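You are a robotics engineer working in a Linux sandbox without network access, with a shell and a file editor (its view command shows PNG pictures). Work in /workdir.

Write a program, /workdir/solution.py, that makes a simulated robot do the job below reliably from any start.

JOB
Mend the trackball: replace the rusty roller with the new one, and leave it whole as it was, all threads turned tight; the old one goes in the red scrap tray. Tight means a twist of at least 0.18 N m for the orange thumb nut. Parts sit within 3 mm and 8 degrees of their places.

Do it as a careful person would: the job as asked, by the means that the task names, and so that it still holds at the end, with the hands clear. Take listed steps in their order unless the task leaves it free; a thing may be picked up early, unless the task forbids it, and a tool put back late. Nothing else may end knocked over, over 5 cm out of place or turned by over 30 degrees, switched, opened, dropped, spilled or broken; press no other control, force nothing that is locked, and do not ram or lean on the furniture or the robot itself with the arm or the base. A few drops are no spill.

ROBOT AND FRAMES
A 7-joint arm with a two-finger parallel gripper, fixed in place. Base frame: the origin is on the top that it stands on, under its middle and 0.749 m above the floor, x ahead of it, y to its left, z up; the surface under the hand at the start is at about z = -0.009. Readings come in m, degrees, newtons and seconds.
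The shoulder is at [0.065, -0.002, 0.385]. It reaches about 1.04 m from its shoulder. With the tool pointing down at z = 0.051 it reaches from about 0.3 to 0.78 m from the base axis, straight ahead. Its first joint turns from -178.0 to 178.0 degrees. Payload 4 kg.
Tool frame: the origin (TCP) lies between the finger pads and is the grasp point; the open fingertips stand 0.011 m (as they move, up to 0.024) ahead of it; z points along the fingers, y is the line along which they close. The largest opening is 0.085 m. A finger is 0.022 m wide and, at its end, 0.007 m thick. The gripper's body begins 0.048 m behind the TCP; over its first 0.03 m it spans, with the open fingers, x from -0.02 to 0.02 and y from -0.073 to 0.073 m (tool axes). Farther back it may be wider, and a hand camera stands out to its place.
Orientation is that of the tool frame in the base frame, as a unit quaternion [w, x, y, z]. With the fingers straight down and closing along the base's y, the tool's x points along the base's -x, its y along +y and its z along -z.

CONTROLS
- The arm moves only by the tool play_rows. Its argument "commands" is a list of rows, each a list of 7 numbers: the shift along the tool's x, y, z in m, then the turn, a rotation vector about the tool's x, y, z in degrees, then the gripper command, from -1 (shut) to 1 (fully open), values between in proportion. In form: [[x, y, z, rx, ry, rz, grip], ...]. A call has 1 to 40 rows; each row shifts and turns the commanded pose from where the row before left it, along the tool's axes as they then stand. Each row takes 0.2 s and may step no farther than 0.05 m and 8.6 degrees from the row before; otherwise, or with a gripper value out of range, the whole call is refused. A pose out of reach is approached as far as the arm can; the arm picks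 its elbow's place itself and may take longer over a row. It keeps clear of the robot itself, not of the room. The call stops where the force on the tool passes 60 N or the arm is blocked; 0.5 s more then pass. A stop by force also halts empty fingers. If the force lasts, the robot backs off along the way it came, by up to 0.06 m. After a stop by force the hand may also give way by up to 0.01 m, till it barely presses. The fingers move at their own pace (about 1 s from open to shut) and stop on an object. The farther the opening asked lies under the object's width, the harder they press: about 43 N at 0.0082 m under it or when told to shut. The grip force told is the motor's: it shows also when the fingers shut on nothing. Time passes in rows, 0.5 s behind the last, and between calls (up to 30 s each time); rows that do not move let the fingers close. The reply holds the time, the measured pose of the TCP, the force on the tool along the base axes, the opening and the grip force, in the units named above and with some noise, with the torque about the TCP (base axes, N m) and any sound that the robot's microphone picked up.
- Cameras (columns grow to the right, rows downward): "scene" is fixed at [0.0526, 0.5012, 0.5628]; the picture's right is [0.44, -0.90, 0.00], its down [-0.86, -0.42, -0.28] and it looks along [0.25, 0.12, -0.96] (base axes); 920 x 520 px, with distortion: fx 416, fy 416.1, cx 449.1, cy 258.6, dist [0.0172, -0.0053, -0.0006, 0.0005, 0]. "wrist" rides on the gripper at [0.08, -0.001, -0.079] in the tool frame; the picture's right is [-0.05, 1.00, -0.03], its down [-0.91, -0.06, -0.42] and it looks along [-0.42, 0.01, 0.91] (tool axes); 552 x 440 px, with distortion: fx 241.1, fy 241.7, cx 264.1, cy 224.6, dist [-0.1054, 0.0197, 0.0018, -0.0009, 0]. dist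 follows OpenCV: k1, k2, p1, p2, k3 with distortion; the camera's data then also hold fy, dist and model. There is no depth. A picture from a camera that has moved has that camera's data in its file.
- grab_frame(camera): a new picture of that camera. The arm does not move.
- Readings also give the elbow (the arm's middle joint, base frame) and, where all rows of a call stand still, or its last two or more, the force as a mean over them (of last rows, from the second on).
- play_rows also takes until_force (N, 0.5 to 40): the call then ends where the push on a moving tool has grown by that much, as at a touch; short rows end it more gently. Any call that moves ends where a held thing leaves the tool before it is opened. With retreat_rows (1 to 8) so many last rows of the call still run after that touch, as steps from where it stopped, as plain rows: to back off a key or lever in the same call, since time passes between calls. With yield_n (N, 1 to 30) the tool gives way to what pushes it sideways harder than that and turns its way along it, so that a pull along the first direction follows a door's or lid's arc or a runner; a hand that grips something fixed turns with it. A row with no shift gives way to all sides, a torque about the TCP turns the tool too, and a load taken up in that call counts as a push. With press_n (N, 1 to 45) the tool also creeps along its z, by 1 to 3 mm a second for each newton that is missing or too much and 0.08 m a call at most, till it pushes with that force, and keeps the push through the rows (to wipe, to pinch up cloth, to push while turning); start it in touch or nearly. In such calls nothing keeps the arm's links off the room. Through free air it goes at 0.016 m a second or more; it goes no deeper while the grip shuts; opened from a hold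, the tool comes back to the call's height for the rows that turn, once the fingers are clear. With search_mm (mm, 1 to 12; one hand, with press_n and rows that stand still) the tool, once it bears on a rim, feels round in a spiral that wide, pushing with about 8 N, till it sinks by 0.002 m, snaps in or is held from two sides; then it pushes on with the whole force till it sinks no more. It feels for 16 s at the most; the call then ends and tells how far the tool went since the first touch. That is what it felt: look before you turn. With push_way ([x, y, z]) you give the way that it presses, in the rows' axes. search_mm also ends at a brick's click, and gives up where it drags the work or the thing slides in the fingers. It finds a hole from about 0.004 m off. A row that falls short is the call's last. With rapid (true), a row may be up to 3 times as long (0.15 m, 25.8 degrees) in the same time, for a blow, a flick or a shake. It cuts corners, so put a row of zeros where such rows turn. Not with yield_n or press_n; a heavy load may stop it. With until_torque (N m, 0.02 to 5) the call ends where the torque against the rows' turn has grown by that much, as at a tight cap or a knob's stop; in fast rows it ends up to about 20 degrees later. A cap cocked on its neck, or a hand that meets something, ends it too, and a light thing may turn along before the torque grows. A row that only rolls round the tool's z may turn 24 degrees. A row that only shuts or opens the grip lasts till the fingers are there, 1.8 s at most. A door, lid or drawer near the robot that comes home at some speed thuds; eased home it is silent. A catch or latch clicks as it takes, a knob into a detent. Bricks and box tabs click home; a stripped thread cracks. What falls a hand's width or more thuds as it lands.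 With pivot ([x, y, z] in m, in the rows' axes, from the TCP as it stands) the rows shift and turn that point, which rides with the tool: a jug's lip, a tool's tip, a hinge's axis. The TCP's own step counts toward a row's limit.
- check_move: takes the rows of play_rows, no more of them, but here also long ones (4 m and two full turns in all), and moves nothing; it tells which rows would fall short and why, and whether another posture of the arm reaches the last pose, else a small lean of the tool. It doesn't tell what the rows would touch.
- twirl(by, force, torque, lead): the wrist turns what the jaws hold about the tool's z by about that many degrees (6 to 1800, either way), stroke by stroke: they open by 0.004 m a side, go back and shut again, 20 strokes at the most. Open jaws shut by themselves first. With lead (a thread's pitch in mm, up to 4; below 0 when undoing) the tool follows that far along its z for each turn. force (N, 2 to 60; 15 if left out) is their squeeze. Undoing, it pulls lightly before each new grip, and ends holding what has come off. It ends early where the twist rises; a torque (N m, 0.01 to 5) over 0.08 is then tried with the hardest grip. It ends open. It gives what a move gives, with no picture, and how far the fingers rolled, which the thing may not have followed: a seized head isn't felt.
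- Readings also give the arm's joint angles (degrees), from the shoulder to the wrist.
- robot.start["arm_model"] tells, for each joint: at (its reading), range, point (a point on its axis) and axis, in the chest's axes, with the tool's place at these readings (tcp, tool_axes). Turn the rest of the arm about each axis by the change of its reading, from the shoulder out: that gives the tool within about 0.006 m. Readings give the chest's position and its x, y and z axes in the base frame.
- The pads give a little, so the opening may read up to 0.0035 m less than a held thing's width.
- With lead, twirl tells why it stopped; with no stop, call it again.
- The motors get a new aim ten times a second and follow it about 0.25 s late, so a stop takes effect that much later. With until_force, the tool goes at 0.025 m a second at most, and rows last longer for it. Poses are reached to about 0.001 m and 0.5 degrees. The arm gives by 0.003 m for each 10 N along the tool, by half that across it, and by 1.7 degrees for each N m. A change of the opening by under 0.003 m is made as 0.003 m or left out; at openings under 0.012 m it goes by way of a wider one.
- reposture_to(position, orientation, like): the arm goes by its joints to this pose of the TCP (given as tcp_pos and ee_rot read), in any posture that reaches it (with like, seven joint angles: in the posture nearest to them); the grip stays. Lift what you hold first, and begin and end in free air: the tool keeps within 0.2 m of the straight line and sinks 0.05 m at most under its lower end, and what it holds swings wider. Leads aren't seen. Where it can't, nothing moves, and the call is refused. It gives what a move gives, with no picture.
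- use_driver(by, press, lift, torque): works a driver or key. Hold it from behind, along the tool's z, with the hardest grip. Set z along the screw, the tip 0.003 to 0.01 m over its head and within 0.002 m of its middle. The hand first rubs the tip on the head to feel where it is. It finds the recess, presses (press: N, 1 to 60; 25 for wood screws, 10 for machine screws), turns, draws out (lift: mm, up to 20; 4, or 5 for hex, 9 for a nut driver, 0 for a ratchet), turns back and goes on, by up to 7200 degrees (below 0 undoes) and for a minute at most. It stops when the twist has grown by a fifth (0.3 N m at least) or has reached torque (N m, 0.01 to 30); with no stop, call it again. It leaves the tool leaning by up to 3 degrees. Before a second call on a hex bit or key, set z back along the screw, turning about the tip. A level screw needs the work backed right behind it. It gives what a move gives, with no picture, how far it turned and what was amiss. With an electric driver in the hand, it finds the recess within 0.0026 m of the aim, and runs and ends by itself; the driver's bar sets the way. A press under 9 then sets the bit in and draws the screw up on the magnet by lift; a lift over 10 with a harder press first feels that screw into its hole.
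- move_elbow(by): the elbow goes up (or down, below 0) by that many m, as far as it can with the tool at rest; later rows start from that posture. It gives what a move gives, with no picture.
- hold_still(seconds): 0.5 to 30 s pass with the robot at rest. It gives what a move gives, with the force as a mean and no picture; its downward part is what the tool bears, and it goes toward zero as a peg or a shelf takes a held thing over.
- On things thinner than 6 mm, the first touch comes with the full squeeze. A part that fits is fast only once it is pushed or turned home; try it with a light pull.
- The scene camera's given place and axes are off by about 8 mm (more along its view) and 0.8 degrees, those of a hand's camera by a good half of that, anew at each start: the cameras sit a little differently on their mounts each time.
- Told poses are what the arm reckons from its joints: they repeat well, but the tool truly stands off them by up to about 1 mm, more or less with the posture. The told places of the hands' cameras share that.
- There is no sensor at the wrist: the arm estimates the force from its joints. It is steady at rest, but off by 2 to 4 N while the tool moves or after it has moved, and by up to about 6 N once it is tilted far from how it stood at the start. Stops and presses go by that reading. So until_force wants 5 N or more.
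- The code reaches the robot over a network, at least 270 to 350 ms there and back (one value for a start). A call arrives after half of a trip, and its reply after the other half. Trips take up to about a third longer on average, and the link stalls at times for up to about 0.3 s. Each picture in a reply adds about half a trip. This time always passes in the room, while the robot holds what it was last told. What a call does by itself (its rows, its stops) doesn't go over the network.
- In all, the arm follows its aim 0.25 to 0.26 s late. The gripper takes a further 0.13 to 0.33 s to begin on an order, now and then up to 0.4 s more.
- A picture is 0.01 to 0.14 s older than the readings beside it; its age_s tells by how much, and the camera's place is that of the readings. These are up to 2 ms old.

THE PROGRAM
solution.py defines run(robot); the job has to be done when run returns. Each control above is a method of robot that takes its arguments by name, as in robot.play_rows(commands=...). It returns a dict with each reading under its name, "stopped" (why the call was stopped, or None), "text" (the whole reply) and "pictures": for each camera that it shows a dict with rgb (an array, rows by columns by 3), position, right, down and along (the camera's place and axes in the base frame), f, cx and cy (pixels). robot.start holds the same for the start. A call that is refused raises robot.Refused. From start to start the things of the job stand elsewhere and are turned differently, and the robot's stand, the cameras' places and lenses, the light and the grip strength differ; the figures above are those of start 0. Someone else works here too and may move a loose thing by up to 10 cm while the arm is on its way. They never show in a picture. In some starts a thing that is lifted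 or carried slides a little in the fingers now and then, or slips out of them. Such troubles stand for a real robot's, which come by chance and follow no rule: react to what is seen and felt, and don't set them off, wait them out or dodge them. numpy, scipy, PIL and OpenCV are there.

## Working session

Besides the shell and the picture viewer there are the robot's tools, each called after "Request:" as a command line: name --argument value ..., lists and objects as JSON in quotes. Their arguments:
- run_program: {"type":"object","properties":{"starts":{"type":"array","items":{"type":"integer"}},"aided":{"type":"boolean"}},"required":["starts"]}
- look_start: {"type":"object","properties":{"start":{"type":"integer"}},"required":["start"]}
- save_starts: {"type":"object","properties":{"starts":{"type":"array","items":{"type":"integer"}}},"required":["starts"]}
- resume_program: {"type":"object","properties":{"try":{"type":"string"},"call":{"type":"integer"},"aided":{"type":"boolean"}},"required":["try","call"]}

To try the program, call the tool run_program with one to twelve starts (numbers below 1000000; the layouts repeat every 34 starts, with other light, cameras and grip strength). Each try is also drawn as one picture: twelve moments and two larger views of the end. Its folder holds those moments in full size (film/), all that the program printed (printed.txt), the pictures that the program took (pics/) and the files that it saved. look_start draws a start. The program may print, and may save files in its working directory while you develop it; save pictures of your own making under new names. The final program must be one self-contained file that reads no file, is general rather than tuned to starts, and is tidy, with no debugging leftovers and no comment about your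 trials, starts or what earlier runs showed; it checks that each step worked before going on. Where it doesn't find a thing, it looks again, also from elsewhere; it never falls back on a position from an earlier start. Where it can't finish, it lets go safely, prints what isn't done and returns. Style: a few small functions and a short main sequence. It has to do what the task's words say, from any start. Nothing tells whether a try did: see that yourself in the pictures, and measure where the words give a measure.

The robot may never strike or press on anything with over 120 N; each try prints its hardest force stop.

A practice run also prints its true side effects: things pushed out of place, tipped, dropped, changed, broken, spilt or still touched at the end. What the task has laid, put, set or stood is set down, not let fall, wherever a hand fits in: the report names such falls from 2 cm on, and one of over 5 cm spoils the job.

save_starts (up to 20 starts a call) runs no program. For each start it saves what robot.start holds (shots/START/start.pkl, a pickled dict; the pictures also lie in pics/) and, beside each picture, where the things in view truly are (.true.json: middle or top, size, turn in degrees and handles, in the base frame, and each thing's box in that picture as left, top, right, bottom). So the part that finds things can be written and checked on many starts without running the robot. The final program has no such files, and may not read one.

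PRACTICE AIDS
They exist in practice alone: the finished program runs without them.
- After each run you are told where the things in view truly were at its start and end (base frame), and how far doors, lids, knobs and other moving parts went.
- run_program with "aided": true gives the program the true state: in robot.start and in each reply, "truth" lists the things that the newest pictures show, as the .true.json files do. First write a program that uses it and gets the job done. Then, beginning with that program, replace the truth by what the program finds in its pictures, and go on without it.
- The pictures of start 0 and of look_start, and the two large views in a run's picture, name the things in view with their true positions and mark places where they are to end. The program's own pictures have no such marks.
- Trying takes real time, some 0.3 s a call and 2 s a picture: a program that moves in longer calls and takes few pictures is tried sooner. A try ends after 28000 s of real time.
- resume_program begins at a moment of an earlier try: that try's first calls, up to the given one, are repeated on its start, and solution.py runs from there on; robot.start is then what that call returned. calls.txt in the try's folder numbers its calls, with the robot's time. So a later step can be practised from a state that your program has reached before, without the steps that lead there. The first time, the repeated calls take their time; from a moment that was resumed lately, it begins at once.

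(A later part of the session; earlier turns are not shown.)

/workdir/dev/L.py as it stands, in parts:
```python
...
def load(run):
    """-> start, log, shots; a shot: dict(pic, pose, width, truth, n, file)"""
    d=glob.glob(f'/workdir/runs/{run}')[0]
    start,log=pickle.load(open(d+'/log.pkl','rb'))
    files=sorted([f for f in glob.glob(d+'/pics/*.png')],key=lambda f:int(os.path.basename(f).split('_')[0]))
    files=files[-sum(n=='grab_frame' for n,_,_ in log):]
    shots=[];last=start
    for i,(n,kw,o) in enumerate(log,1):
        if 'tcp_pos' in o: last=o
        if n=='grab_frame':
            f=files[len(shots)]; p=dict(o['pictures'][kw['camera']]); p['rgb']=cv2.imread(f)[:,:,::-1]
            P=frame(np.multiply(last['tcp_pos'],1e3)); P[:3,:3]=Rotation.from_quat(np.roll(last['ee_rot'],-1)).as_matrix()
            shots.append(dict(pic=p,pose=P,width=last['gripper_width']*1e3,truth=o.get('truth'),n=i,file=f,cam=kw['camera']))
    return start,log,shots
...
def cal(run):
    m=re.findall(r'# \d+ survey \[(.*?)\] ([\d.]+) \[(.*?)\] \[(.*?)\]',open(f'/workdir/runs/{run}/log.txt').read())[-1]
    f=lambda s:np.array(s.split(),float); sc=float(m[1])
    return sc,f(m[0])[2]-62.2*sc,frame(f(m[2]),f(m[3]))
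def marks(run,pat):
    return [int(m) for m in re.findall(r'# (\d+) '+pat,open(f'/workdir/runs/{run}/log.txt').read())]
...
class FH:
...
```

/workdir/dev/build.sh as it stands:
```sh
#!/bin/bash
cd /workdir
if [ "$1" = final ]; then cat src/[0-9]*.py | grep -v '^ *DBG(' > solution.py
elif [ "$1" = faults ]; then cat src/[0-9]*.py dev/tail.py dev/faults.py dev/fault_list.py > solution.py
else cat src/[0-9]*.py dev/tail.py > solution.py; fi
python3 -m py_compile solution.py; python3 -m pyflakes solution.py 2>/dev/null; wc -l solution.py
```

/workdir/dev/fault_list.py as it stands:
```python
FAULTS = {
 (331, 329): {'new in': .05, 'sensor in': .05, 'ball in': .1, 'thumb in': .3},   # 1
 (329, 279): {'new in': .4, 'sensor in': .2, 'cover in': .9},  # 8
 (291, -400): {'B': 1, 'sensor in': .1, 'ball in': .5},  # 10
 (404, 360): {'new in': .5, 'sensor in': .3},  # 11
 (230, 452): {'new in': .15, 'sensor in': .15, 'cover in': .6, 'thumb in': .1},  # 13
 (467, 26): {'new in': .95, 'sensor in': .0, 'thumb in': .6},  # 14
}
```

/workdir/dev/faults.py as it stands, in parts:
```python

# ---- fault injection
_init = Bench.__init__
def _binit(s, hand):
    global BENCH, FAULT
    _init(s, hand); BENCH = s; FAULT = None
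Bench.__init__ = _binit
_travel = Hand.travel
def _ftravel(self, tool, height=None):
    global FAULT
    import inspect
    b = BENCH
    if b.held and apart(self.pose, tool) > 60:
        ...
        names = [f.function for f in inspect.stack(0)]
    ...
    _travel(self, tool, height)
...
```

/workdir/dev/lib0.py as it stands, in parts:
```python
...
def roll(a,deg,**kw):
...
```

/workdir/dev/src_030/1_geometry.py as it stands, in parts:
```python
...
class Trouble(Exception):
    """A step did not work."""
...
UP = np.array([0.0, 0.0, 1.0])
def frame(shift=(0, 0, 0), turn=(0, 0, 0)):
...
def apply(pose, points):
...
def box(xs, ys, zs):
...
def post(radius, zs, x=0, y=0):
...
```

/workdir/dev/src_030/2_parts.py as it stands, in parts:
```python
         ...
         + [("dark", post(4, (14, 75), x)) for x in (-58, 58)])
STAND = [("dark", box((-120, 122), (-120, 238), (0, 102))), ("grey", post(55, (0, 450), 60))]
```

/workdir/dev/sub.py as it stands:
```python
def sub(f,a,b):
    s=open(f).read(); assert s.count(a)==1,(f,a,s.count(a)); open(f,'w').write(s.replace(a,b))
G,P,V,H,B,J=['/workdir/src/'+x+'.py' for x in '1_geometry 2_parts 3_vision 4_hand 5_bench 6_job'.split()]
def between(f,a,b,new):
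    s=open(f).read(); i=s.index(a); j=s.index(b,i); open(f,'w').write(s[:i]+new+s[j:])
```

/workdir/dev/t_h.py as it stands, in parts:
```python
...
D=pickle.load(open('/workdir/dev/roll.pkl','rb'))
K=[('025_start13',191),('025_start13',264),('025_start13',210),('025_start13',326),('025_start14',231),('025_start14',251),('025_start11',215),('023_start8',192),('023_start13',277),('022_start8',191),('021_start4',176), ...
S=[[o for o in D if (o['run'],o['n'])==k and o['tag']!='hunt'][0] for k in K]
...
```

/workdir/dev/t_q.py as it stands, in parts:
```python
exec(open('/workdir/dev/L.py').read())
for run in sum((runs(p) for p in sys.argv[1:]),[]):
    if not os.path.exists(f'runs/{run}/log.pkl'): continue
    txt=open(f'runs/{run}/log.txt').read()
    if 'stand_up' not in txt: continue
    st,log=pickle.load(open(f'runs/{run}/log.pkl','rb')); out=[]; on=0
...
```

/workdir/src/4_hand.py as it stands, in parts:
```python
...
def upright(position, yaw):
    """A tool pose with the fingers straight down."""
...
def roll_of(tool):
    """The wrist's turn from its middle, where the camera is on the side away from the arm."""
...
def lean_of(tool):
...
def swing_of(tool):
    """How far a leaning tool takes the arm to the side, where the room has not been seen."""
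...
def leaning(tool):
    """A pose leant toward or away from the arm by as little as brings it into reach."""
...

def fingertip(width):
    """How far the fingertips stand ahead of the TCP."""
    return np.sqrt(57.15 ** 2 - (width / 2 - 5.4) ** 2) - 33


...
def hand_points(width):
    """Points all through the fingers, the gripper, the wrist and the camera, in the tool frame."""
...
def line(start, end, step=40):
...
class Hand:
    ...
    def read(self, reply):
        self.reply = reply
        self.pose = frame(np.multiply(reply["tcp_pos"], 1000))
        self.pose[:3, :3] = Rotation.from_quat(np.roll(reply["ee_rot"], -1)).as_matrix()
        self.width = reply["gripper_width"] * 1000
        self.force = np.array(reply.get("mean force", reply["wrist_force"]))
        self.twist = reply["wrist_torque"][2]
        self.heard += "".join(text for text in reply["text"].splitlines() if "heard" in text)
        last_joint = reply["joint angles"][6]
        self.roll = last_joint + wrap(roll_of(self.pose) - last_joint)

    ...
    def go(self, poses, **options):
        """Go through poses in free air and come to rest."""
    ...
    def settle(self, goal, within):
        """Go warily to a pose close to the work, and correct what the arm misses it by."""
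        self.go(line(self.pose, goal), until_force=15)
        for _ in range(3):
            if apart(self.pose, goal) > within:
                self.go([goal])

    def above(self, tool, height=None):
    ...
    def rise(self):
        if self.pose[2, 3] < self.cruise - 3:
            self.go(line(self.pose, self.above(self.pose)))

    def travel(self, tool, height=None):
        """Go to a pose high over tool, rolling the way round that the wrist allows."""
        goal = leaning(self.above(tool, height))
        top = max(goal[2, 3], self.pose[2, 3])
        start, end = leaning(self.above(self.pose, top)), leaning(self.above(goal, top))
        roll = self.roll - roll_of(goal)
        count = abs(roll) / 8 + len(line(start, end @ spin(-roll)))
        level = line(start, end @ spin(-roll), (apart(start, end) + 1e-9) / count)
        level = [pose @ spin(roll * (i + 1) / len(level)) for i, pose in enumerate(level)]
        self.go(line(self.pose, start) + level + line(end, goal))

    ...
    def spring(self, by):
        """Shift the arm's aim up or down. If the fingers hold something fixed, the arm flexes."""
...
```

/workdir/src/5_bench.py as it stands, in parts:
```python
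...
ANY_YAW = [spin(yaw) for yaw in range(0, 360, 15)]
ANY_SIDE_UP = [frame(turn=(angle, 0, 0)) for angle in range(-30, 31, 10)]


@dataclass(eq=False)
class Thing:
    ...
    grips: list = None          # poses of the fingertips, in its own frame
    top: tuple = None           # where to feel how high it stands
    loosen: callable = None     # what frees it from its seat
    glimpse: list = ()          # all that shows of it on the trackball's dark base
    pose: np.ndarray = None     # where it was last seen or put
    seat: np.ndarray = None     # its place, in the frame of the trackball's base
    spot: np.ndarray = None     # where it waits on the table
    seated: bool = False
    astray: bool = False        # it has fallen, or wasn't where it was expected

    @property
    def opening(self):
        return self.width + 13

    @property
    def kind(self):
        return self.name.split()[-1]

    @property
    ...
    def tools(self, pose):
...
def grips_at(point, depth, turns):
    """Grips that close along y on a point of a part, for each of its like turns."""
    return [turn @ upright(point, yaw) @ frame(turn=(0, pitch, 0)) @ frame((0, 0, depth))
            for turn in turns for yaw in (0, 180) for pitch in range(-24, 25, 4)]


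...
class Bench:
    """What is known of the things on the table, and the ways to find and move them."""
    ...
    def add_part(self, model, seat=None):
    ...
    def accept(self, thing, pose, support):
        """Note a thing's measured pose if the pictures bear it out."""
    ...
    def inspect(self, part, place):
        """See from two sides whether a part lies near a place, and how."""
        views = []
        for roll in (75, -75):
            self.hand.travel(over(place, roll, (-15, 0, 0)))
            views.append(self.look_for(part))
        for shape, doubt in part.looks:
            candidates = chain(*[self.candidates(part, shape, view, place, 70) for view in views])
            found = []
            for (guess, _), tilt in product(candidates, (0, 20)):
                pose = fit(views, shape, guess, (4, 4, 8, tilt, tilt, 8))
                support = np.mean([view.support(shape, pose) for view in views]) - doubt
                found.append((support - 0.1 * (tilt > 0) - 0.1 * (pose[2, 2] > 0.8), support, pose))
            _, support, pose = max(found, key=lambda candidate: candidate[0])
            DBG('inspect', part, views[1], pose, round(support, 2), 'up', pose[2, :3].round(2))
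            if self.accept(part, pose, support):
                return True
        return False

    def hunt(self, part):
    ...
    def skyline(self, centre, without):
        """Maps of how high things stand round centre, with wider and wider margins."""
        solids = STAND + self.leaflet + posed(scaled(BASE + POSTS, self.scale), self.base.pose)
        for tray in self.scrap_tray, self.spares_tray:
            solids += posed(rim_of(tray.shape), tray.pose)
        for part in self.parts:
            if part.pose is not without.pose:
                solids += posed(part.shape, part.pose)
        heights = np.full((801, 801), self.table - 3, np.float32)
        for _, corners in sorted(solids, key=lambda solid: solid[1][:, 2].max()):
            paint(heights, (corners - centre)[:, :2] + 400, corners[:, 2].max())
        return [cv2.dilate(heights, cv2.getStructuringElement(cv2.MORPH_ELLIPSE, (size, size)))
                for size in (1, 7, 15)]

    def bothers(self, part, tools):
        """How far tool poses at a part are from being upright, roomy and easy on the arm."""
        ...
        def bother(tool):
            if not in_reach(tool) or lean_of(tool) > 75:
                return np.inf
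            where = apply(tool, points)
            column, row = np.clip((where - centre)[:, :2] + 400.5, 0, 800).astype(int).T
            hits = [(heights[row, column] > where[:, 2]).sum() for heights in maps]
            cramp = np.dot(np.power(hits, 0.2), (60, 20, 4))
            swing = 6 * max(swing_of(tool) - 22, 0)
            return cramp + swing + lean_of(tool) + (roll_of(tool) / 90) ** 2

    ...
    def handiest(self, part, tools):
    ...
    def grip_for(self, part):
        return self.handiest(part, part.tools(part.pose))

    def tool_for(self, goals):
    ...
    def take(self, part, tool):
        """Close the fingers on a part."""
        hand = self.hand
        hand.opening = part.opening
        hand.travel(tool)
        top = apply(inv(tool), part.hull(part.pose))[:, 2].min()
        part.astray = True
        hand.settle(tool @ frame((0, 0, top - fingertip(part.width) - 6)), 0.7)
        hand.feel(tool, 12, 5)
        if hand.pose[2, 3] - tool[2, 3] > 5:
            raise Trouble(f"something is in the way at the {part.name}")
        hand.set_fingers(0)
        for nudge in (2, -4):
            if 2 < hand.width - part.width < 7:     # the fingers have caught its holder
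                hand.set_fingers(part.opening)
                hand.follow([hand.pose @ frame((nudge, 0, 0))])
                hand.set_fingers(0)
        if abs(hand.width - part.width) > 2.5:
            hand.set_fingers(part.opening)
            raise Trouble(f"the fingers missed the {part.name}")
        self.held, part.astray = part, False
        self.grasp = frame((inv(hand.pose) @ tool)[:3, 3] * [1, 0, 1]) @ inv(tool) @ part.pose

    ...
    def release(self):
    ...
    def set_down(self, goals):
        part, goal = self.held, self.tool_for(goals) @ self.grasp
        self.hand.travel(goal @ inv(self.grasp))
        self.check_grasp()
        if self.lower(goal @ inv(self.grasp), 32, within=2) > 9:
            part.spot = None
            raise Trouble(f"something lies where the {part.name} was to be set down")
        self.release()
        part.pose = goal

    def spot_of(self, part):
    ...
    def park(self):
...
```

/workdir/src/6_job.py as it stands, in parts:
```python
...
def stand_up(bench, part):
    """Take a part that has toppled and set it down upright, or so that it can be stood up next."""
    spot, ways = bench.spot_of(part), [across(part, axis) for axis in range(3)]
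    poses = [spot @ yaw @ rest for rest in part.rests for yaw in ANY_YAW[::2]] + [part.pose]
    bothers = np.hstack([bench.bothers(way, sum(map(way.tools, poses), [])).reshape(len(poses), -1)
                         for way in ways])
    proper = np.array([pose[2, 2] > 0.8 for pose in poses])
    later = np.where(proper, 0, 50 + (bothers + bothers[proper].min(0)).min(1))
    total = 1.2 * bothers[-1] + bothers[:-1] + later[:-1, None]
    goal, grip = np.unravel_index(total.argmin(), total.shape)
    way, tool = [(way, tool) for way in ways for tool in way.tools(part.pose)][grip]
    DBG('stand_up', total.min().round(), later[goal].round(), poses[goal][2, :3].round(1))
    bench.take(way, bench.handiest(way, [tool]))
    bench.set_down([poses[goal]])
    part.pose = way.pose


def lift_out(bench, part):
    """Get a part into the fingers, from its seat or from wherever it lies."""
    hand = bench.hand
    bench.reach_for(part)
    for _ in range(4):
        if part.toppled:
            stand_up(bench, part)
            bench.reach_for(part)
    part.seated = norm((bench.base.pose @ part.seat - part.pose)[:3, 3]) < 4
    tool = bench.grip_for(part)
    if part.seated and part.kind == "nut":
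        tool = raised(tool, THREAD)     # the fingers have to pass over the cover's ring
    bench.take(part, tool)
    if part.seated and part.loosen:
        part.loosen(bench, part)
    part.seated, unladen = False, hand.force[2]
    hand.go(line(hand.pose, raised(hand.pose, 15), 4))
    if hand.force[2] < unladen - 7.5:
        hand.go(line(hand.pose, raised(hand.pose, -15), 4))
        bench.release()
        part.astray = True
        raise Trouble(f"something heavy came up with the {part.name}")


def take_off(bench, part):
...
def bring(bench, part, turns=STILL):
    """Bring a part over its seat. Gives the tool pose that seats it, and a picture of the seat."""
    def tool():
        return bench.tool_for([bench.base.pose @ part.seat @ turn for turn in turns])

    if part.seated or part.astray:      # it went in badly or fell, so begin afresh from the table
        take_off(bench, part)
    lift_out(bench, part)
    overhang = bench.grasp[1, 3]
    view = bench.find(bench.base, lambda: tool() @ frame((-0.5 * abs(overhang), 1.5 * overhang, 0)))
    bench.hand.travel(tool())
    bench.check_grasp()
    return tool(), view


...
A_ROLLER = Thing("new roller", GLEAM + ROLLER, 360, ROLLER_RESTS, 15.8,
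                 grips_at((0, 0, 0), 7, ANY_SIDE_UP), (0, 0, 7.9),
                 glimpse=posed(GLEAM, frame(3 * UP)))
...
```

```bash
cd /workdir && python3 - <<'EOF'
exec(open('/workdir/dev/L.py').read())
run='025_start13'; st,log=pickle.load(open(f'runs/{run}/log.pkl','rb'))
lines={l.split()[0]:l.split()[2] for l in open(f'runs/{run}/log.txt') if l[0].isdigit()}
ms=marks(run,'stand_up')
for m in ms[2:4]:
    for n in range(m,m+16):
        o=log[n-1][2]
        if 'tcp_pos' not in o: continue
        P=frame(np.multiply(o['tcp_pos'],1e3)); P[:3,:3]=Rotation.from_quat(np.roll(o['ee_rot'],-1)).as_matrix()
        T=[t for t in o.get('truth') or [] if 'sensor' in t['name']]
        t=min(T,key=lambda t:norm(np.subtract(t['centre'],o['tcp_pos'])[:2])) if T else {}
        print(n,lines[str(n)][5:30],P[:3,3],P[:3,2],o['wrist_force'],round(o['gripper_width']*1e3,1),t.get('centre'),t.get('yaw'),t.get('tilt'))
    print()
print(t)
EOF
```

```text
422 travel<_ftravel<take [306.8 528.8 142.8] [ 0.05  0.02 -1.  ] [-1.2, 2.0, 0.3] 30.0 [0.316, 0.532, 0.0] 23.0 62
423 settle<take<stand_up [306.8 528.4  46.9] [ 0.05  0.01 -1.  ] [-0.6, 0.4, 2.5] 30.0 [0.316, 0.532, 0.0] 23.0 62
424 feel<take<stand_up<lift_o [307.1 528.8  29.2] [ 0.05  0.02 -1.  ] [-0.6, 0.9, 1.9] 30.0 [0.316, 0.532, 0.0] 23.0 62
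425 set_fingers<take<stand_up [306.2 529.5  29.7] [ 0.05  0.02 -1.  ] [-0.3, 1.0, 2.1] 17.5 [0.315, 0.533, 0.0] 23.0 62
426 travel<_ftravel<set_down [342.7 538.3 142.9] [-0.62  0.61 -0.5 ] [-0.7, 3.3, 1.9] 17.5 [0.328, 0.554, 0.122] -45.0 1
428 settle<lower<set_down [342.6 539.4  62.2] [-0.61  0.61 -0.5 ] [0.3, 4.3, 3.0] 17.5 [0.328, 0.555, 0.041] -45.0 1
429 feel<lower<set_down<stand [342.2 540.1  31.5] [-0.61  0.62 -0.49] [0.1, 2.9, 3.4] 17.5 [0.327, 0.556, 0.01] -45.0 1
430 set_fingers<release<set_d [342.7 540.1  31.5] [-0.61  0.62 -0.5 ] [0.2, 2.9, 2.4] 30.4 [0.318, 0.566, 0.001] -45.0 60
431 release<set_down<stand_up [358.4 525.   43.8] [-0.61  0.62 -0.5 ] [-0.3, 4.6, 1.3] 30.4 [0.32, 0.564, 0.0] -45.0 62
432 rise<reach_for<lift_out [357.7 524.6 143.2] [-0.61  0.61 -0.5 ] [-0.8, 3.7, 2.7] 30.4 [0.32, 0.564, 0.0] -45.0 62
433 set_fingers<reach_for<lif [357.7 524.7 142.9] [-0.61  0.61 -0.5 ] [-0.8, 3.7, 2.7] 60.4 [0.32, 0.564, 0.0] -45.0 62
434 travel<_ftravel<find [330.1 552.7 143. ] [ 0.01  0.   -1.  ] [0.5, 0.9, 0.9] 60.4 [0.32, 0.564, 0.0] -45.0 62
436 travel<_ftravel<wide_view [341.5 485.  329.7] [-0.  0. -1.] [-1.1, 1.6, 0.0] 60.4 [0.32, 0.564, 0.0] -45.0 62

442 travel<_ftravel<take [313.4 569.7 142.6] [ 0.04 -0.03 -1.  ] [0.0, 1.2, 1.3] 30.4 [0.32, 0.564, 0.0] -45.0 62
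443 settle<take<stand_up [313.2 569.4  47.1] [ 0.03 -0.04 -1.  ] [0.1, 1.1, 1.3] 30.4 [0.32, 0.564, 0.0] -45.0 62
444 settle<take<stand_up [312.  570.   47.1] [ 0.04 -0.04 -1.  ] [0.2, 0.3, 1.0] 30.4 [0.32, 0.564, 0.0] -45.0 62
445 feel<take<stand_up<lift_o [313.8 569.1  28.4] [ 0.03 -0.03 -1.  ] [-0.2, -0.5, 1.2] 30.4 [0.32, 0.564, 0.0] -45.0 62
446 set_fingers<take<stand_up [313.7 569.2  28.7] [ 0.03 -0.03 -1.  ] [-0.1, -0.3, 1.5] 17.5 [0.32, 0.564, 0.0] -45.0 62
447 travel<_ftravel<set_down [342.  539.6 143.2] [-0.61  0.61 -0.5 ] [-0.4, 3.5, 1.6] 17.5 [0.327, 0.555, 0.123] -45.0 1
449 settle<lower<set_down [341.9 539.1  61.1] [-0.61  0.61 -0.5 ] [-0.5, 2.7, 4.6] 17.5 [0.327, 0.555, 0.041] -45.0 1
450 feel<lower<set_down<stand [341.7 539.2  30.4] [-0.61  0.61 -0.5 ] [-1.1, 2.6, 2.9] 17.5 [0.327, 0.555, 0.01] -45.0 1
451 set_fingers<release<set_d [341.8 539.3  30.3] [-0.61  0.61 -0.5 ] [-0.9, 2.7, 2.1] 30.4 [0.327, 0.555, 0.01] -45.0 0
452 release<set_down<stand_up [357.2 524.   42.8] [-0.61  0.61 -0.5 ] [-1.1, 4.9, 2.4] 30.4 [0.327, 0.555, 0.01] -45.0 0
453 rise<reach_for<lift_out [356.5 523.7 142.8] [-0.61  0.61 -0.5 ] [-0.3, 2.7, 0.5] 30.4 [0.327, 0.555, 0.01] -45.0 0
454 set_fingers<reach_for<lif [356.5 523.8 142.6] [-0.61  0.61 -0.5 ] [-0.5, 2.7, 0.5] 60.4 [0.327, 0.555, 0.01] -45.0 0
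455 travel<_ftravel<find [329.6 552.1 143.2] [ 0.01 -0.   -1.  ] [-1.4, -0.1, 0.3] 60.4 [0.327, 0.555, 0.01] -45.0 0

{'name': 'optical sensor', 'centre': [0.327, 0.555, 0.01], 'size': [0.023, 0.018, 0.032], 'yaw': -45.0, 'tilt': 0, 'foot_top_z': [-0.006, 0.026]}
```

```bash
cd /workdir && python3 - <<'EOF'
exec(open('dev/sub.py').read())
sub(H,'''        self.go(line(self.pose, goal), until_force=15)
''','''        self.go(line(self.pose, goal), until_force=15)
        if norm((self.pose - goal)[:3, 3]) > 15:
            raise Trouble("the arm can't get there")
''')
sub(B,'''    astray: bool = False        # it has fallen, or wasn't where it was expected
''','''    astray: bool = False        # it has fallen, or wasn't where it was expected
    askew: bool = False         # it may lie awkwardly, and so sit awkwardly in the fingers
''')
sub(B,'''    return [turn @ upright(point, yaw) @ frame(turn=(0, pitch, 0)) @ frame((0, 0, depth))
            for turn in turns for yaw in (0, 180) for pitch in range(-24, 25, 4)]
''','''    pitches = -62, -52, -42, *range(-24, 25, 4), 42, 52, 62
    return [turn @ upright(point, yaw) @ frame(turn=(0, pitch, 0)) @ frame((0, 0, depth))
            for turn in turns for yaw in (0, 180) for pitch in pitches]
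''')
sub(B,'''            if self.accept(part, pose, support):
                return True
''','''            if self.accept(part, pose, support):
                part.askew = True
                return True
''')
sub(B,'''        return self.handiest(part, part.tools(part.pose))
''','''        tools = [tool for tool in part.tools(part.pose) if part.askew or lean_of(tool) < 40]
        return self.handiest(part, tools)
''')
sub(B,'''        self.release()
        part.pose = goal
''','''        self.hand.spring(-1.5)
        self.release()
        part.pose, part.askew = goal, False
''')
sub(J,'''    part.pose = way.pose
''','''    part.pose, part.askew = way.pose, way.toppled
''')
sub(J,'''    if part.seated or part.astray:      # it went in badly or fell, so begin afresh from the table
        take_off(bench, part)
    lift_out(bench, part)
''','''    went_in_badly = part.seated
    lift_out(bench, part)
    if went_in_badly or part.askew:     # begin afresh from the table
        bench.park()
        lift_out(bench, part)
''')
EOF
grep -n 'grip_for' src/*.py
```

```text
src/5_bench.py:265:    def grip_for(self, part):
src/5_bench.py:280:                  lambda: over(part.pose) if part.toppled else self.grip_for(part))
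src/6_job.py:115:    tool = bench.grip_for(part)
src/6_job.py:276:    height = bench.grip_for(nut)[2, 3] + THREAD
```

```bash
cd /workdir && python3 - <<'EOF'
exec(open('dev/sub.py').read())
sub(B,'''        tools = [tool for tool in part.tools(part.pose) if part.askew or lean_of(tool) < 40]
        return self.handiest(part, tools)
''','''        any_lean = part.askew and not part.seated
        tools = [tool for tool in part.tools(part.pose) if any_lean or lean_of(tool) < 40]
        return self.handiest(part, tools)
''')
sub(P,'''STAND = [("dark", box((-120, 122), (-120, 238), (0, 102))), ("grey", post(55, (0, 450), 60))]
''','''STAND = [("dark", box((-120, 122), (-120, 238), (0, 102))),
         ("grey", post(55, (0, 450), 60)),
         ("grey", post(35, (0, 700), -60, 180))]
''')
sub(J,'''    part.seated = norm((bench.base.pose @ part.seat - part.pose)[:3, 3]) < 4
''','''    off_seat = norm((bench.base.pose @ part.seat - part.pose)[:3, 3])
    part.seated = off_seat < 4 and not part.toppled
''')
exec(open('dev/L.py').read())
DBG=print
b=Bench(FH()); b.table=-8; b.base.pose=frame((105,422,-8),(0,0,134)); b.scrap_tray.pose=frame((106,775,-8)); b.spares_tray.pose=frame((205,195,-8),(0,0,96))
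r=b.add_part(A_ROLLER); r.pose=frame((103,226,-8),(0,0,97))@r.rests[0]; r.askew=True
print(b.grip_for(r))
EOF
dev/build.sh
```

```text
handiest new roller 323 lean 36 roll 26
[[ -0.22   0.97  -0.06 103.99]
 [  0.8    0.14  -0.59 236.02]
 [ -0.56  -0.17  -0.81  15.31]
 [  0.     0.     0.     1.  ]]
1511 solution.py
```

```bash
cd /workdir && cat > dev/t_r.py <<'EOF'
exec(open('dev/L.py').read())
DBG=print
b=Bench(FH()); b.table=-8; b.base.pose=frame((105,422,-8),(0,0,134)); b.scrap_tray.pose=frame((106,775,-8)); b.spares_tray.pose=frame((174,188,-8),(0,0,96))
r=b.add_part(A_ROLLER); r.pose=frame((103,226,-6),(0,0,97))@r.rests[0]; r.askew=True
T=r.tools(r.pose); C=b.bothers(r,T); maps=b.skyline(T[0][:3,3],r); pts=hand_points(r.opening)
for i in np.argsort(C)[:14]:
    w=apply(T[i],pts); c,ro=np.clip((w-T[0][:3,3])[:,:2]+400.5,0,800).astype(int).T
    hit=maps[0][ro,c]>w[:,2]
    print(round(C[i]),round(lean_of(T[i])),round(roll_of(T[i])),round(swing_of(T[i])),hit.reshape(7,-1).sum(1),(hit&(w[:,2]>65)).sum())
EOF
python3 dev/t_r.py; python3 - <<'EOF'
import cv2,glob,numpy as np
f=sorted(glob.glob('/workdir/runs/035_start2049/film/*'))[-1]; a=cv2.imread(f)
g=sorted(glob.glob('/workdir/runs/035_start2049/pics/*wrist.png'))
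b=cv2.imread(g[-3]); 
cv2.imwrite('/workdir/dev/m.png',np.hstack([cv2.resize(a,(704,440)),b]))
EOF
```

```text
322 36 26 2 [265  91  56   0   0   0   9] 4
323 35 17 7 [265 101  58   3   0   0   9] 0
324 36 -154 2 [ 91 265   0  56   0   0   3] 7
325 46 -152 4 [ 93 237   0  21   0   0   0] 0
325 39 34 3 [264  90  53   0   0   0  11] 8
325 20 22 3 [307  97 177   7   3   0   1] 73
325 16 22 5 [316  96 206   9   6   0   0] 90
325 45 -163 8 [ 96 237   1  22   0   0   0] 0
326 39 -146 3 [ 90 264   0  53   0   0   1] 9
326 13 21 6 [325  97 230  10   8   0   0] 107
326 35 -163 7 [101 265   3  58   0   0   6] 6
326 48 -141 1 [ 94 236   0  19   0   0   0] 1
327 11 20 9 [337  98 261  10  10   0   0] 122
327 9 18 3 [325 123 233  38  17   0   0] 93
```

View /workdir/dev/m.png

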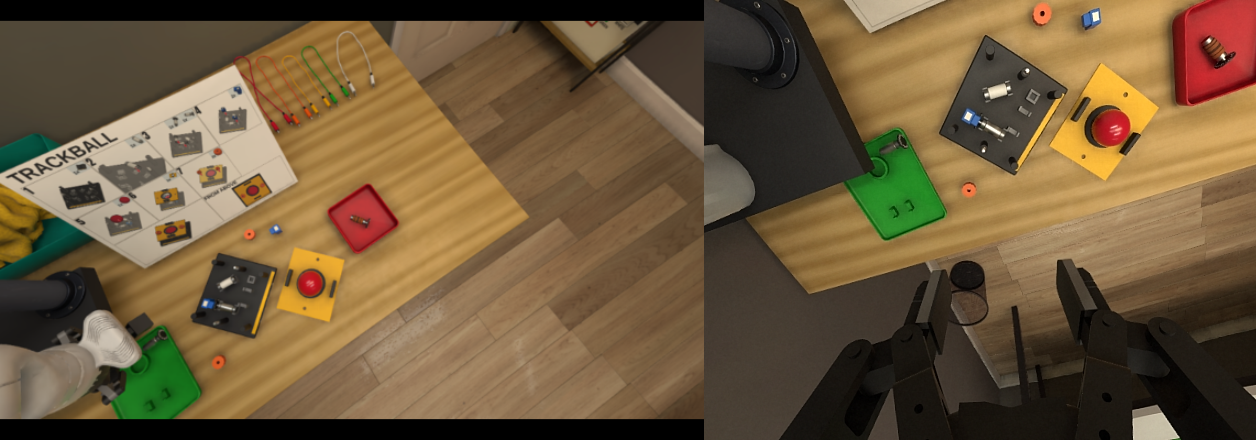

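```bash
cd /workdir && python3 - <<'EOF'
exec(open('dev/sub.py').read())
between(P,'STAND = ','("grey", post(35','''
# The robot stands with its mast on a plate that overhangs the table.
PLATE = box((-120, 122), (-120, 238), (60, 102))
STAND = [("dark", post(100, (0, 102))),
         ("grey", post(55, (0, 450), 60)),
         ''')
sub(H,'''def fingertip(width):''','''def off_plate(points):
    """How far points are from the robot's plate."""
    return (abs(points - PLATE.mean(0)) - np.ptp(PLATE, axis=0) / 2).max(-1)


def backed_out(tool):
    """A tool pose, drawn back along its axis if it is under the robot's plate."""
    under = off_plate(np.r_[tool[:2, 3], PLATE[:, 2].mean()]) < 25
    return tool @ frame((0, 0, -120 * under))


def fingertip(width):''')
sub(B,'''ANY_SIDE_UP = [frame(turn=(angle, 0, 0)) for angle in range(-30, 31, 10)]
''','''ANY_SIDE_UP = [frame(turn=(angle, 0, 0)) for angle in range(-30, 31, 10)]
MARGINS = (0, 3, 7)
''')
sub(B,'''with wider and wider margins."""''','''one for each of the margins."""''')
sub(B,'''        return [cv2.dilate(heights, cv2.getStructuringElement(cv2.MORPH_ELLIPSE, (size, size)))
                for size in (1, 7, 15)]
''','''        discs = [cv2.getStructuringElement(cv2.MORPH_ELLIPSE, (2 * m + 1,) * 2) for m in MARGINS]
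        return [cv2.dilate(heights, disc) for disc in discs]
''')
sub(B,'''            hits = [(heights[row, column] > where[:, 2]).sum() for heights in maps]
''','''            gaps = off_plate(where)
            hits = [(heights[row, column] > where[:, 2]).sum() + 100 * (gaps < margin + 5).sum()
                    for heights, margin in zip(maps, MARGINS)]
''')
sub(B,'''        hand.opening = part.opening
        hand.travel(tool)
''','''        hand.opening = part.opening
        hand.travel(backed_out(tool))
''')
sub(H,'''            self.go(line(self.pose, self.above(self.pose)))
''','''            clear = backed_out(self.pose)
            self.go(line(self.pose, clear) + line(clear, self.above(clear)))
''')
sub(H,'''        goal = leaning(self.above(tool, height))
        top = max(goal[2, 3], self.pose[2, 3])
''','''        goal = leaning(self.above(tool, height))
        top = max(goal[2, 3], self.pose[2, 3])
''')
EOF
python3 dev/t_r.py; sed -n '/def above/,/def feel/p' src/4_hand.py
```

```text
248 55 -148 6 [ 7 20  0  0  2  0  0] 0
248 55 -163 9 [ 0 31  0  0  2  0  0] 0
272 55 -179 11 [ 0 43  0  0  0  0  0] 0
272 46 6 12 [44  0  0  0  0  0 51] 0
283 45 17 8 [29  0  0  0  0  0 52] 0
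296 55 17 9 [ 31   0   0   0   2   0 150] 0
300 55 1 11 [ 43   0   0   0   0   0 155] 0
305 55 32 6 [ 20   7   0   0   2   0 152] 0
310 57 -12 14 [ 63   0   0   0   1   0 154] 0
319 48 -5 16 [60  0  0  0  0  0 51] 0
328 57 -135 3 [25 11  0  0  3  1  0] 1
343 59 -22 17 [ 93   0   9   0   1   0 147] 0
347 57 45 3 [ 11  25   0   0   3   1 140] 1
356 57 168 14 [ 0 63  0  0  1  0  0] 0
    def above(self, tool, height=None):
        return raised(tool, (height or self.cruise) - tool[2, 3])

    def rise(self):
        if self.pose[2, 3] < self.cruise - 3:
            clear = backed_out(self.pose)
            self.go(line(self.pose, clear) + line(clear, self.above(clear)))

    def travel(self, tool, height=None):
        """Go to a pose high over tool, rolling the way round that the wrist allows."""
        goal = leaning(self.above(tool, height))
        top = max(goal[2, 3], self.pose[2, 3])
        start, end = leaning(self.above(self.pose, top)), leaning(self.above(goal, top))
        roll = self.roll - roll_of(goal)
        count = abs(roll) / 8 + len(line(start, end @ spin(-roll)))
        level = line(start, end @ spin(-roll), (apart(start, end) + 1e-9) / count)
        level = [pose @ spin(roll * (i + 1) / len(level)) for i, pose in enumerate(level)]
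        self.go(line(self.pose, start) + level + line(end, goal))

    def feel(self, goal, force=7, step=2):
```

```bash
cd /workdir && python3 - <<'EOF'
exec(open('dev/sub.py').read())
sub(H,'''    under = off_plate(np.r_[tool[:2, 3], PLATE[:, 2].mean()]) < 25
''','''    under = off_plate(tool[:3, 3] + 60 * UP) < 25
''')
sub(H,'''        goal = leaning(self.above(tool, height))
        top = max(goal[2, 3], self.pose[2, 3])
        start, end = leaning(self.above(self.pose, top)), leaning(self.above(goal, top))
''','''        clear, goal = backed_out(self.pose), leaning(self.above(tool, height))
        top = max(clear[2, 3], goal[2, 3])
        start, end = leaning(self.above(clear, top)), leaning(self.above(goal, top))
''')
sub(H,'''        self.go(line(self.pose, start) + level + line(end, goal))
''','''        self.go(line(self.pose, clear) + line(clear, start) + level + line(end, goal))
''')
EOF
cat > dev/fault_list.py <<'EOF'
FAULTS = {
 (104, 421): {},   # 9
 (313, 378): {},   # 33
 (123, 592): {'new in': .0, 'sensor in': .0},   # 0
 (331, 329): {'new in': .08, 'sensor in': .1, 'thumb in': .1},   # 1
 (329, 279): {'new in': .15, 'sensor in': .05},  # 8
 (193, 539): {'new in': .1, 'sensor in': .15, 'rusty out': .5},  # 12
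 (340, 289): {'new in': .2, 'sensor out': .8, 'thumb out': .7},  # 21
 (467, 26): {'new in': .05, 'sensor in': .0, 'rusty out': .9},  # 14
}
EOF
dev/build.sh faults
```

```text
1565 solution.py
```

Request:
run_program --starts '[2049,2073,2040,2041,2048,2052,2061,2054]' --aided true

```text
start 2049: the program ran to its end; ended at 1464 s after 639 calls; force stops 0; side effects: none; picture: runs/036_start2049/film.png
truly, at the start (base frame, m): trackball base middle [0.104, 0.421, 0.029], turned 135.0 degrees; new roller middle [0.216, 0.197, 0.012], turned 96.0 degrees; red ball middle [0.104, 0.421, 0.046], turned 135.0 degrees; trackball cover middle [0.104, 0.421, 0.06], turned 135.0 degrees; orange thumb nut middle [0.146, 0.379, 0.062], turned 135.0 degrees; orange thumb nut middle [0.063, 0.462, 0.062], turned 135.0 degrees; scrap top [0.106, 0.775, -0.004], turned 93.0 degrees; trackball leaflet middle [-0.162, 0.473, 0.124], turned 91.0 degrees
truly, at the end (base frame, m): trackball base middle [0.107, 0.419, 0.029], turned 132.0 degrees; new roller middle [0.126, 0.442, 0.024], turned 132.0 degrees; steel roller middle [0.124, 0.394, 0.024], turned -138.0 degrees; red ball middle [0.107, 0.419, 0.046], turned 129.0 degrees; trackball cover middle [0.108, 0.42, 0.06], turned 132.0 degrees; orange thumb nut middle [0.147, 0.375, 0.062], turned -32.0 degrees; orange thumb nut middle [0.068, 0.462, 0.062], turned 127.0 degrees; rusty roller middle [0.108, 0.763, 0.006], turned 36.0 degrees; scrap top [0.106, 0.774, -0.004], turned 94.0 degrees; spares tray middle [0.176, 0.189, 0.003], turned 96.0 degrees; trackball leaflet middle [-0.162, 0.473, 0.124], turned 91.0 degrees; red scrap tray middle [0.106, 0.774, 0.006], turned 94.0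 degrees
calls 639 real 2065 cpu 38

start 2073: the program ran to its end; ended at 1242 s after 552 calls; force stops 0; side effects: none; picture: runs/036_start2073/film.png
truly, at the start (base frame, m): trackball base middle [0.313, 0.378, 0.035], turned 19.0 degrees; new roller middle [0.169, 0.148, 0.016], turned 61.0 degrees; red ball middle [0.313, 0.378, 0.052], turned 19.0 degrees; trackball cover middle [0.313, 0.378, 0.067], turned 19.0 degrees; orange thumb nut middle [0.256, 0.358, 0.068], turned 19.0 degrees; orange thumb nut middle [0.371, 0.398, 0.068], turned 19.0 degrees; scrap top [0.481, 0.607, -0.001], turned 43.0 degrees; trackball leaflet middle [0.046, 0.524, 0.128], turned 58.0 degrees; spares tray middle [0.13, 0.165, 0.007], turned 61.0 degrees; red scrap tray middle [0.481, 0.607, 0.009], turned 43.0 degrees
truly, at the end (base frame, m): trackball base middle [0.315, 0.379, 0.035], turned 20.0 degrees; red ball middle [0.315, 0.379, 0.052], turned 18.0 degrees; trackball cover middle [0.316, 0.379, 0.067], turned 20.0 degrees; orange thumb nut middle [0.257, 0.359, 0.068], turned 35.0 degrees; orange thumb nut middle [0.372, 0.399, 0.068], turned 33.0 degrees; rusty roller middle [0.486, 0.582, 0.01], turned 14.0 degrees; scrap top [0.481, 0.607, -0.001], turned 43.0 degrees; red scrap tray middle [0.481, 0.607, 0.009], turned 43.0 degrees; trackball leaflet middle [0.046, 0.524, 0.128], turned 58.0 degrees; spares tray middle [0.129, 0.165, 0.007], turned 61.0 degrees
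calls 552 real 1659 cpu 39

start 2040: the program ran to its end; ended at 1529 s after 620 calls; force stops 0; side effects: none; picture: runs/036_start2040/film.png
truly, at the start (base frame, m): trackball base middle [0.123, 0.592, 0.03], turned 120.0 degrees; new roller middle [0.247, 0.204, 0.012], turned 89.0 degrees; red ball middle [0.123, 0.592, 0.047], turned 120.0 degrees; trackball cover middle [0.123, 0.592, 0.062], turned 120.0 degrees; orange thumb nut middle [0.154, 0.54, 0.064], turned 120.0 degrees; orange thumb nut middle [0.092, 0.645, 0.064], turned 120.0 degrees; scrap top [0.125, 0.804, -0.005], turned 117.0 degrees; trackball leaflet middle [-0.131, 0.516, 0.123], turned 91.0 degrees; spares tray middle [0.205, 0.2, 0.002], turned 89.0 degrees; red scrap tray middle [0.125, 0.804, 0.005], turned 117.0 degrees
truly, at the end (base frame, m): trackball base middle [0.12, 0.592, 0.03], turned 120.0 degrees; new roller middle [0.145, 0.611, 0.024], turned 120.0 degrees; steel roller middle [0.132, 0.563, 0.024], turned -150.0 degrees; red ball middle [0.12, 0.592, 0.047], turned 119.0 degrees; trackball cover middle [0.12, 0.593, 0.062], turned 120.0 degrees; orange thumb nut middle [0.15, 0.539, 0.064], turned 97.0 degrees; orange thumb nut middle [0.09, 0.645, 0.064], turned 100.0 degrees; rusty roller middle [0.114, 0.793, 0.005], turned 26.0 degrees; scrap top [0.127, 0.8, -0.005], turned 117.0 degrees; trackball leaflet middle [-0.131, 0.516, 0.123], turned 91.0 degrees; red scrap tray middle [0.127, 0.8, 0.005], turned 117.0 degrees; spares tray middle [0.203, 0.2, 0.002], turned 89.0 degrees; red lead plug middle [-0.168, 0.773, -0.003], turned 127.0 degrees; red lead plug middle [-0.194, 0.786, -0.003], turned 87.0 degrees
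put_in, try 1: injected new in
plug_in, try 1: injected sensor in
calls 620 real 1939 cpu 95

start 2041: the program ran to its end; ended at 1039 s after 281 calls; force stops 0; side effects: none; picture: runs/036_start2041/film.png
truly, at the start (base frame, m): trackball base middle [0.331, 0.329, 0.031], turned 129.0 degrees; new roller middle [0.251, 0.146, 0.014], turned 82.0 degrees; red ball middle [0.331, 0.329, 0.047], turned 129.0 degrees; trackball cover middle [0.331, 0.329, 0.062], turned 129.0 degrees; orange thumb nut middle [0.368, 0.284, 0.063], turned 129.0 degrees; orange thumb nut middle [0.295, 0.373, 0.063], turned 129.0 degrees; scrap top [0.382, 0.697, -0.002], turned 54.0 degrees; spares tray middle [0.211, 0.147, 0.005], turned 82.0 degrees
truly, at the end (base frame, m): trackball base middle [0.331, 0.329, 0.031], turned 129.0 degrees; new roller middle [0.163, 0.353, 0.004], turned 46.0 degrees; steel roller middle [0.346, 0.304, 0.026], turned -141.0 degrees; idler roller middle [0.302, 0.332, 0.026], turned 84.0 degrees; red ball middle [0.233, 0.502, 0.023], turned 135.0 degrees; trackball cover middle [0.233, 0.503, 0.004], turned 45.0 degrees; optical sensor middle [0.206, 0.362, 0.003], turned 40.0 degrees; optical sensor middle [0.321, 0.284, 0.033], turned -141.0 degrees; orange thumb nut middle [0.385, 0.496, 0.002], turned 155.0 degrees; orange thumb nut middle [0.426, 0.432, 0.002], turned 121.0 degrees; rusty roller middle [0.352, 0.71, 0.008], turned 173.0 degrees; scrap top [0.382, 0.697, -0.002], turned 54.0 degrees; spares tray middle [0.211, 0.147, 0.005], turned 82.0 degrees
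put_in, try 1: injected new in
put_in, try 2: the new roller is nowhere to be seen
put_in, try 3: the new roller is nowhere to be seen
put_in, try 4: the new roller is nowhere to be seen
put_in, try 5: the new roller is nowhere to be seen
put_in, try 6: the new roller is nowhere to be seen
put_in, try 7: the new roller is nowhere to be seen
Stopped, as put_in keeps failing. Not done: swap the roller, close the trackball.
calls 281 real 1254 cpu 218

start 2048: the program ran to its end; ended at 1484 s after 357 calls; force stops 0; side effects: tb roller on the floor; picture: runs/036_start2048/film.png
truly, at the start (base frame, m): trackball base middle [0.329, 0.279, 0.032], turned 31.0 degrees; new roller middle [0.208, 0.123, 0.014], turned 49.0 degrees; steel roller middle [0.302, 0.268, 0.027], turned 121.0 degrees; red ball middle [0.329, 0.279, 0.048], turned 31.0 degrees; trackball cover middle [0.329, 0.279, 0.063], turned 31.0 degrees; orange thumb nut middle [0.279, 0.25, 0.064], turned 31.0 degrees; orange thumb nut middle [0.38, 0.309, 0.064], turned 31.0 degrees; scrap top [0.573, 0.557, -0.001], turned 31.0 degrees; spares tray middle [0.175, 0.146, 0.006], turned 49.0 degrees; red scrap tray middle [0.573, 0.557, 0.009], turned 31.0 degrees
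truly, at the end (base frame, m): trackball base middle [0.33, 0.28, 0.032], turned 31.0 degrees; steel roller middle [0.302, 0.268, 0.027], turned 121.0 degrees; idler roller middle [0.337, 0.308, 0.027], turned -14.0 degrees; red ball middle [0.379, 0.501, 0.023], turned 60.0 degrees; trackball cover middle [0.379, 0.501, 0.004], turned 15.0 degrees; optical sensor middle [0.262, 0.387, 0.011], turned 60.0 degrees; optical sensor middle [0.286, 0.296, 0.033], turned 121.0 degrees; orange thumb nut middle [0.465, 0.339, 0.002], turned -87.0 degrees; orange thumb nut middle [0.503, 0.403, 0.002], turned -88.0 degrees; rusty roller middle [0.551, 0.568, 0.009], turned 89.0 degrees; scrap top [0.573, 0.557, -0.001], turned 31.0 degrees; spares tray middle [0.175, 0.146, 0.006], turned 49.0 degrees; trackball leaflet middle [0.104, 0.529, 0.127], turned 53.0 degrees
put_in, try 1: injected new in
put_in, try 2: the new roller is nowhere to be seen
put_in, try 3: the new roller is nowhere to be seen
put_in, try 4: the new roller is nowhere to be seen
put_in, try 5: the new roller is nowhere to be seen
put_in, try 6: the new roller is nowhere to be seen
put_in, try 7: the new roller is nowhere to be seen
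Stopped, as put_in keeps failing. Not done: swap the roller, close the trackball.
calls 357 real 1693 cpu 420

start 2052: the program ran to its end; ended at 886 s after 291 calls; force stops 0; side effects: none; picture: runs/036_start2052/film.png
truly, at the start (base frame, m): trackball base middle [0.193, 0.539, 0.027], turned 73.0 degrees; new roller middle [0.249, 0.123, 0.011], turned 87.0 degrees; red ball middle [0.193, 0.539, 0.043], turned 73.0 degrees; trackball cover middle [0.193, 0.539, 0.056], turned 73.0 degrees; orange thumb nut middle [0.177, 0.487, 0.058], turned 73.0 degrees; orange thumb nut middle [0.209, 0.592, 0.058], turned 73.0 degrees; scrap top [0.327, 0.692, -0.004], turned 45.0 degrees
truly, at the end (base frame, m): trackball base middle [0.193, 0.536, 0.027], turned 74.0 degrees; new roller middle [0.251, 0.339, 0.003], turned -88.0 degrees; steel roller middle [0.182, 0.51, 0.022], turned 164.0 degrees; idler roller middle [0.18, 0.56, 0.022], turned 28.0 degrees; red ball middle [0.323, 0.379, 0.019], turned 85.0 degrees; trackball cover middle [0.325, 0.38, 0.002], turned 34.0 degrees; optical sensor middle [0.371, 0.55, 0.008], turned 60.0 degrees; optical sensor middle [0.153, 0.519, 0.029], turned 164.0 degrees; orange thumb nut middle [0.319, 0.513, -0.001], turned -43.0 degrees; orange thumb nut middle [0.171, 0.403, -0.001], turned -46.0 degrees; rusty roller middle [0.299, 0.699, 0.005], turned 75.0 degrees; scrap top [0.327, 0.693, -0.004], turned 45.0 degrees; spares tray middle [0.197, 0.249, 0.002], turned 94.0 degrees; trackball leaflet middle [-0.034, 0.471, 0.125], turned 80.0 degrees; red scrap tray middle [0.327, 0.693, 0.005], turned 45.0 degrees
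scrap, try 1: injected rusty out
put_in, try 1: injected new in
put_in, try 2: the fingers missed the new roller
put_in, try 3: the fingers missed the new roller
put_in, try 4: the fingers missed the new roller
put_in, try 5: the fingers missed the new roller
put_in, try 6: the fingers missed the new roller
put_in, try 7: the fingers missed the new roller
Stopped, as put_in keeps failing. Not done: swap the roller, close the trackball.
calls 291 real 964 cpu 79

start 2061: the program ran to its end; ended at 1615 s after 704 calls; force stops 0; side effects: none; picture: runs/036_start2061/film.png
truly, at the start (base frame, m): trackball base middle [0.34, 0.289, 0.028], turned 64.0 degrees; new roller middle [0.222, 0.084, 0.011], turned 23.0 degrees; red ball middle [0.34, 0.289, 0.044], turned 64.0 degrees; trackball cover middle [0.34, 0.289, 0.058], turned 64.0 degrees; orange thumb nut middle [0.316, 0.238, 0.059], turned 64.0 degrees; orange thumb nut middle [0.365, 0.34, 0.059], turned 64.0 degrees; scrap top [0.674, 0.427, -0.004], turned 22.0 degrees; trackball leaflet middle [0.261, 0.537, 0.124], turned 32.0 degrees; spares tray middle [0.203, 0.119, 0.002], turned 23.0 degrees
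truly, at the end (base frame, m): trackball base middle [0.339, 0.289, 0.028], turned 65.0 degrees; red ball middle [0.339, 0.289, 0.044], turned 78.0 degrees; trackball cover middle [0.339, 0.289, 0.058], turned 65.0 degrees; orange thumb nut middle [0.362, 0.34, 0.059], turned 122.0 degrees; rusty roller middle [0.661, 0.422, 0.006], turned 51.0 degrees; scrap top [0.674, 0.427, -0.004], turned 22.0 degrees; trackball leaflet middle [0.261, 0.537, 0.124], turned 32.0 degrees; spares tray middle [0.203, 0.119, 0.002], turned 23.0 degrees; red scrap tray middle [0.674, 0.427, 0.006], turned 22.0 degrees
take_off, try 1: injected thumb out
take_off, try 1: injected sensor out
put_in, try 1: injected new in
calls 704 real 2224 cpu 107

start 2054: the program ran to its end; ended at 834 s after 278 calls; force stops 1, the hardest at 60 N; side effects: tb roller was dropped, not set down; picture: runs/036_start2054/film.png
truly, at the start (base frame, m): trackball base middle [0.467, 0.026, 0.029], turned -6.0 degrees; new roller middle [0.236, -0.131, 0.012], turned 14.0 degrees; red ball middle [0.467, 0.026, 0.045], turned -6.0 degrees; trackball cover middle [0.467, 0.026, 0.06], turned -6.0 degrees; orange thumb nut middle [0.41, 0.032, 0.061], turned -6.0 degrees; orange thumb nut middle [0.524, 0.02, 0.061], turned -6.0 degrees; scrap top [0.818, 0.038, -0.003], turned -2.0 degrees
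truly, at the end (base frame, m): trackball base middle [0.467, 0.026, 0.029], turned -7.0 degrees; new roller middle [0.246, -0.093, 0.006], turned 165.0 degrees; steel roller middle [0.439, 0.033, 0.024], turned 83.0 degrees; idler roller middle [0.49, 0.044, 0.024], turned -52.0 degrees; red ball middle [0.652, -0.039, 0.021], turned 0.0 degrees; trackball cover middle [0.652, -0.039, 0.002], turned -90.0 degrees; optical sensor middle [0.396, -0.126, 0.009], turned -15.0 degrees; optical sensor middle [0.443, 0.065, 0.031], turned 83.0 degrees; orange thumb nut middle [0.465, -0.108, 0.0], turned -178.0 degrees; orange thumb nut middle [0.614, 0.092, 0.0], turned -115.0 degrees; rusty roller middle [0.839, 0.022, 0.007], turned 175.0 degrees; scrap top [0.819, 0.034, -0.003], turned -1.0 degrees; spares tray middle [0.223, -0.093, 0.003], turned 14.0 degrees; trackball leaflet middle [0.47, 0.268, 0.125], turned 10.0 degrees
scrap, try 1: injected rusty out
put_in, try 1: injected new in
put_in, try 2: something is in the way at the new roller
put_in, try 3: something is in the way at the new roller
put_in, try 4: something is in the way at the new roller
put_in, try 5: something is in the way at the new roller
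put_in, try 6: something is in the way at the new roller
put_in, try 7: something is in the way at the new roller
Stopped, as put_in keeps failing. Not done: swap the roller, close the trackball.
calls 278 real 948 cpu 80
```

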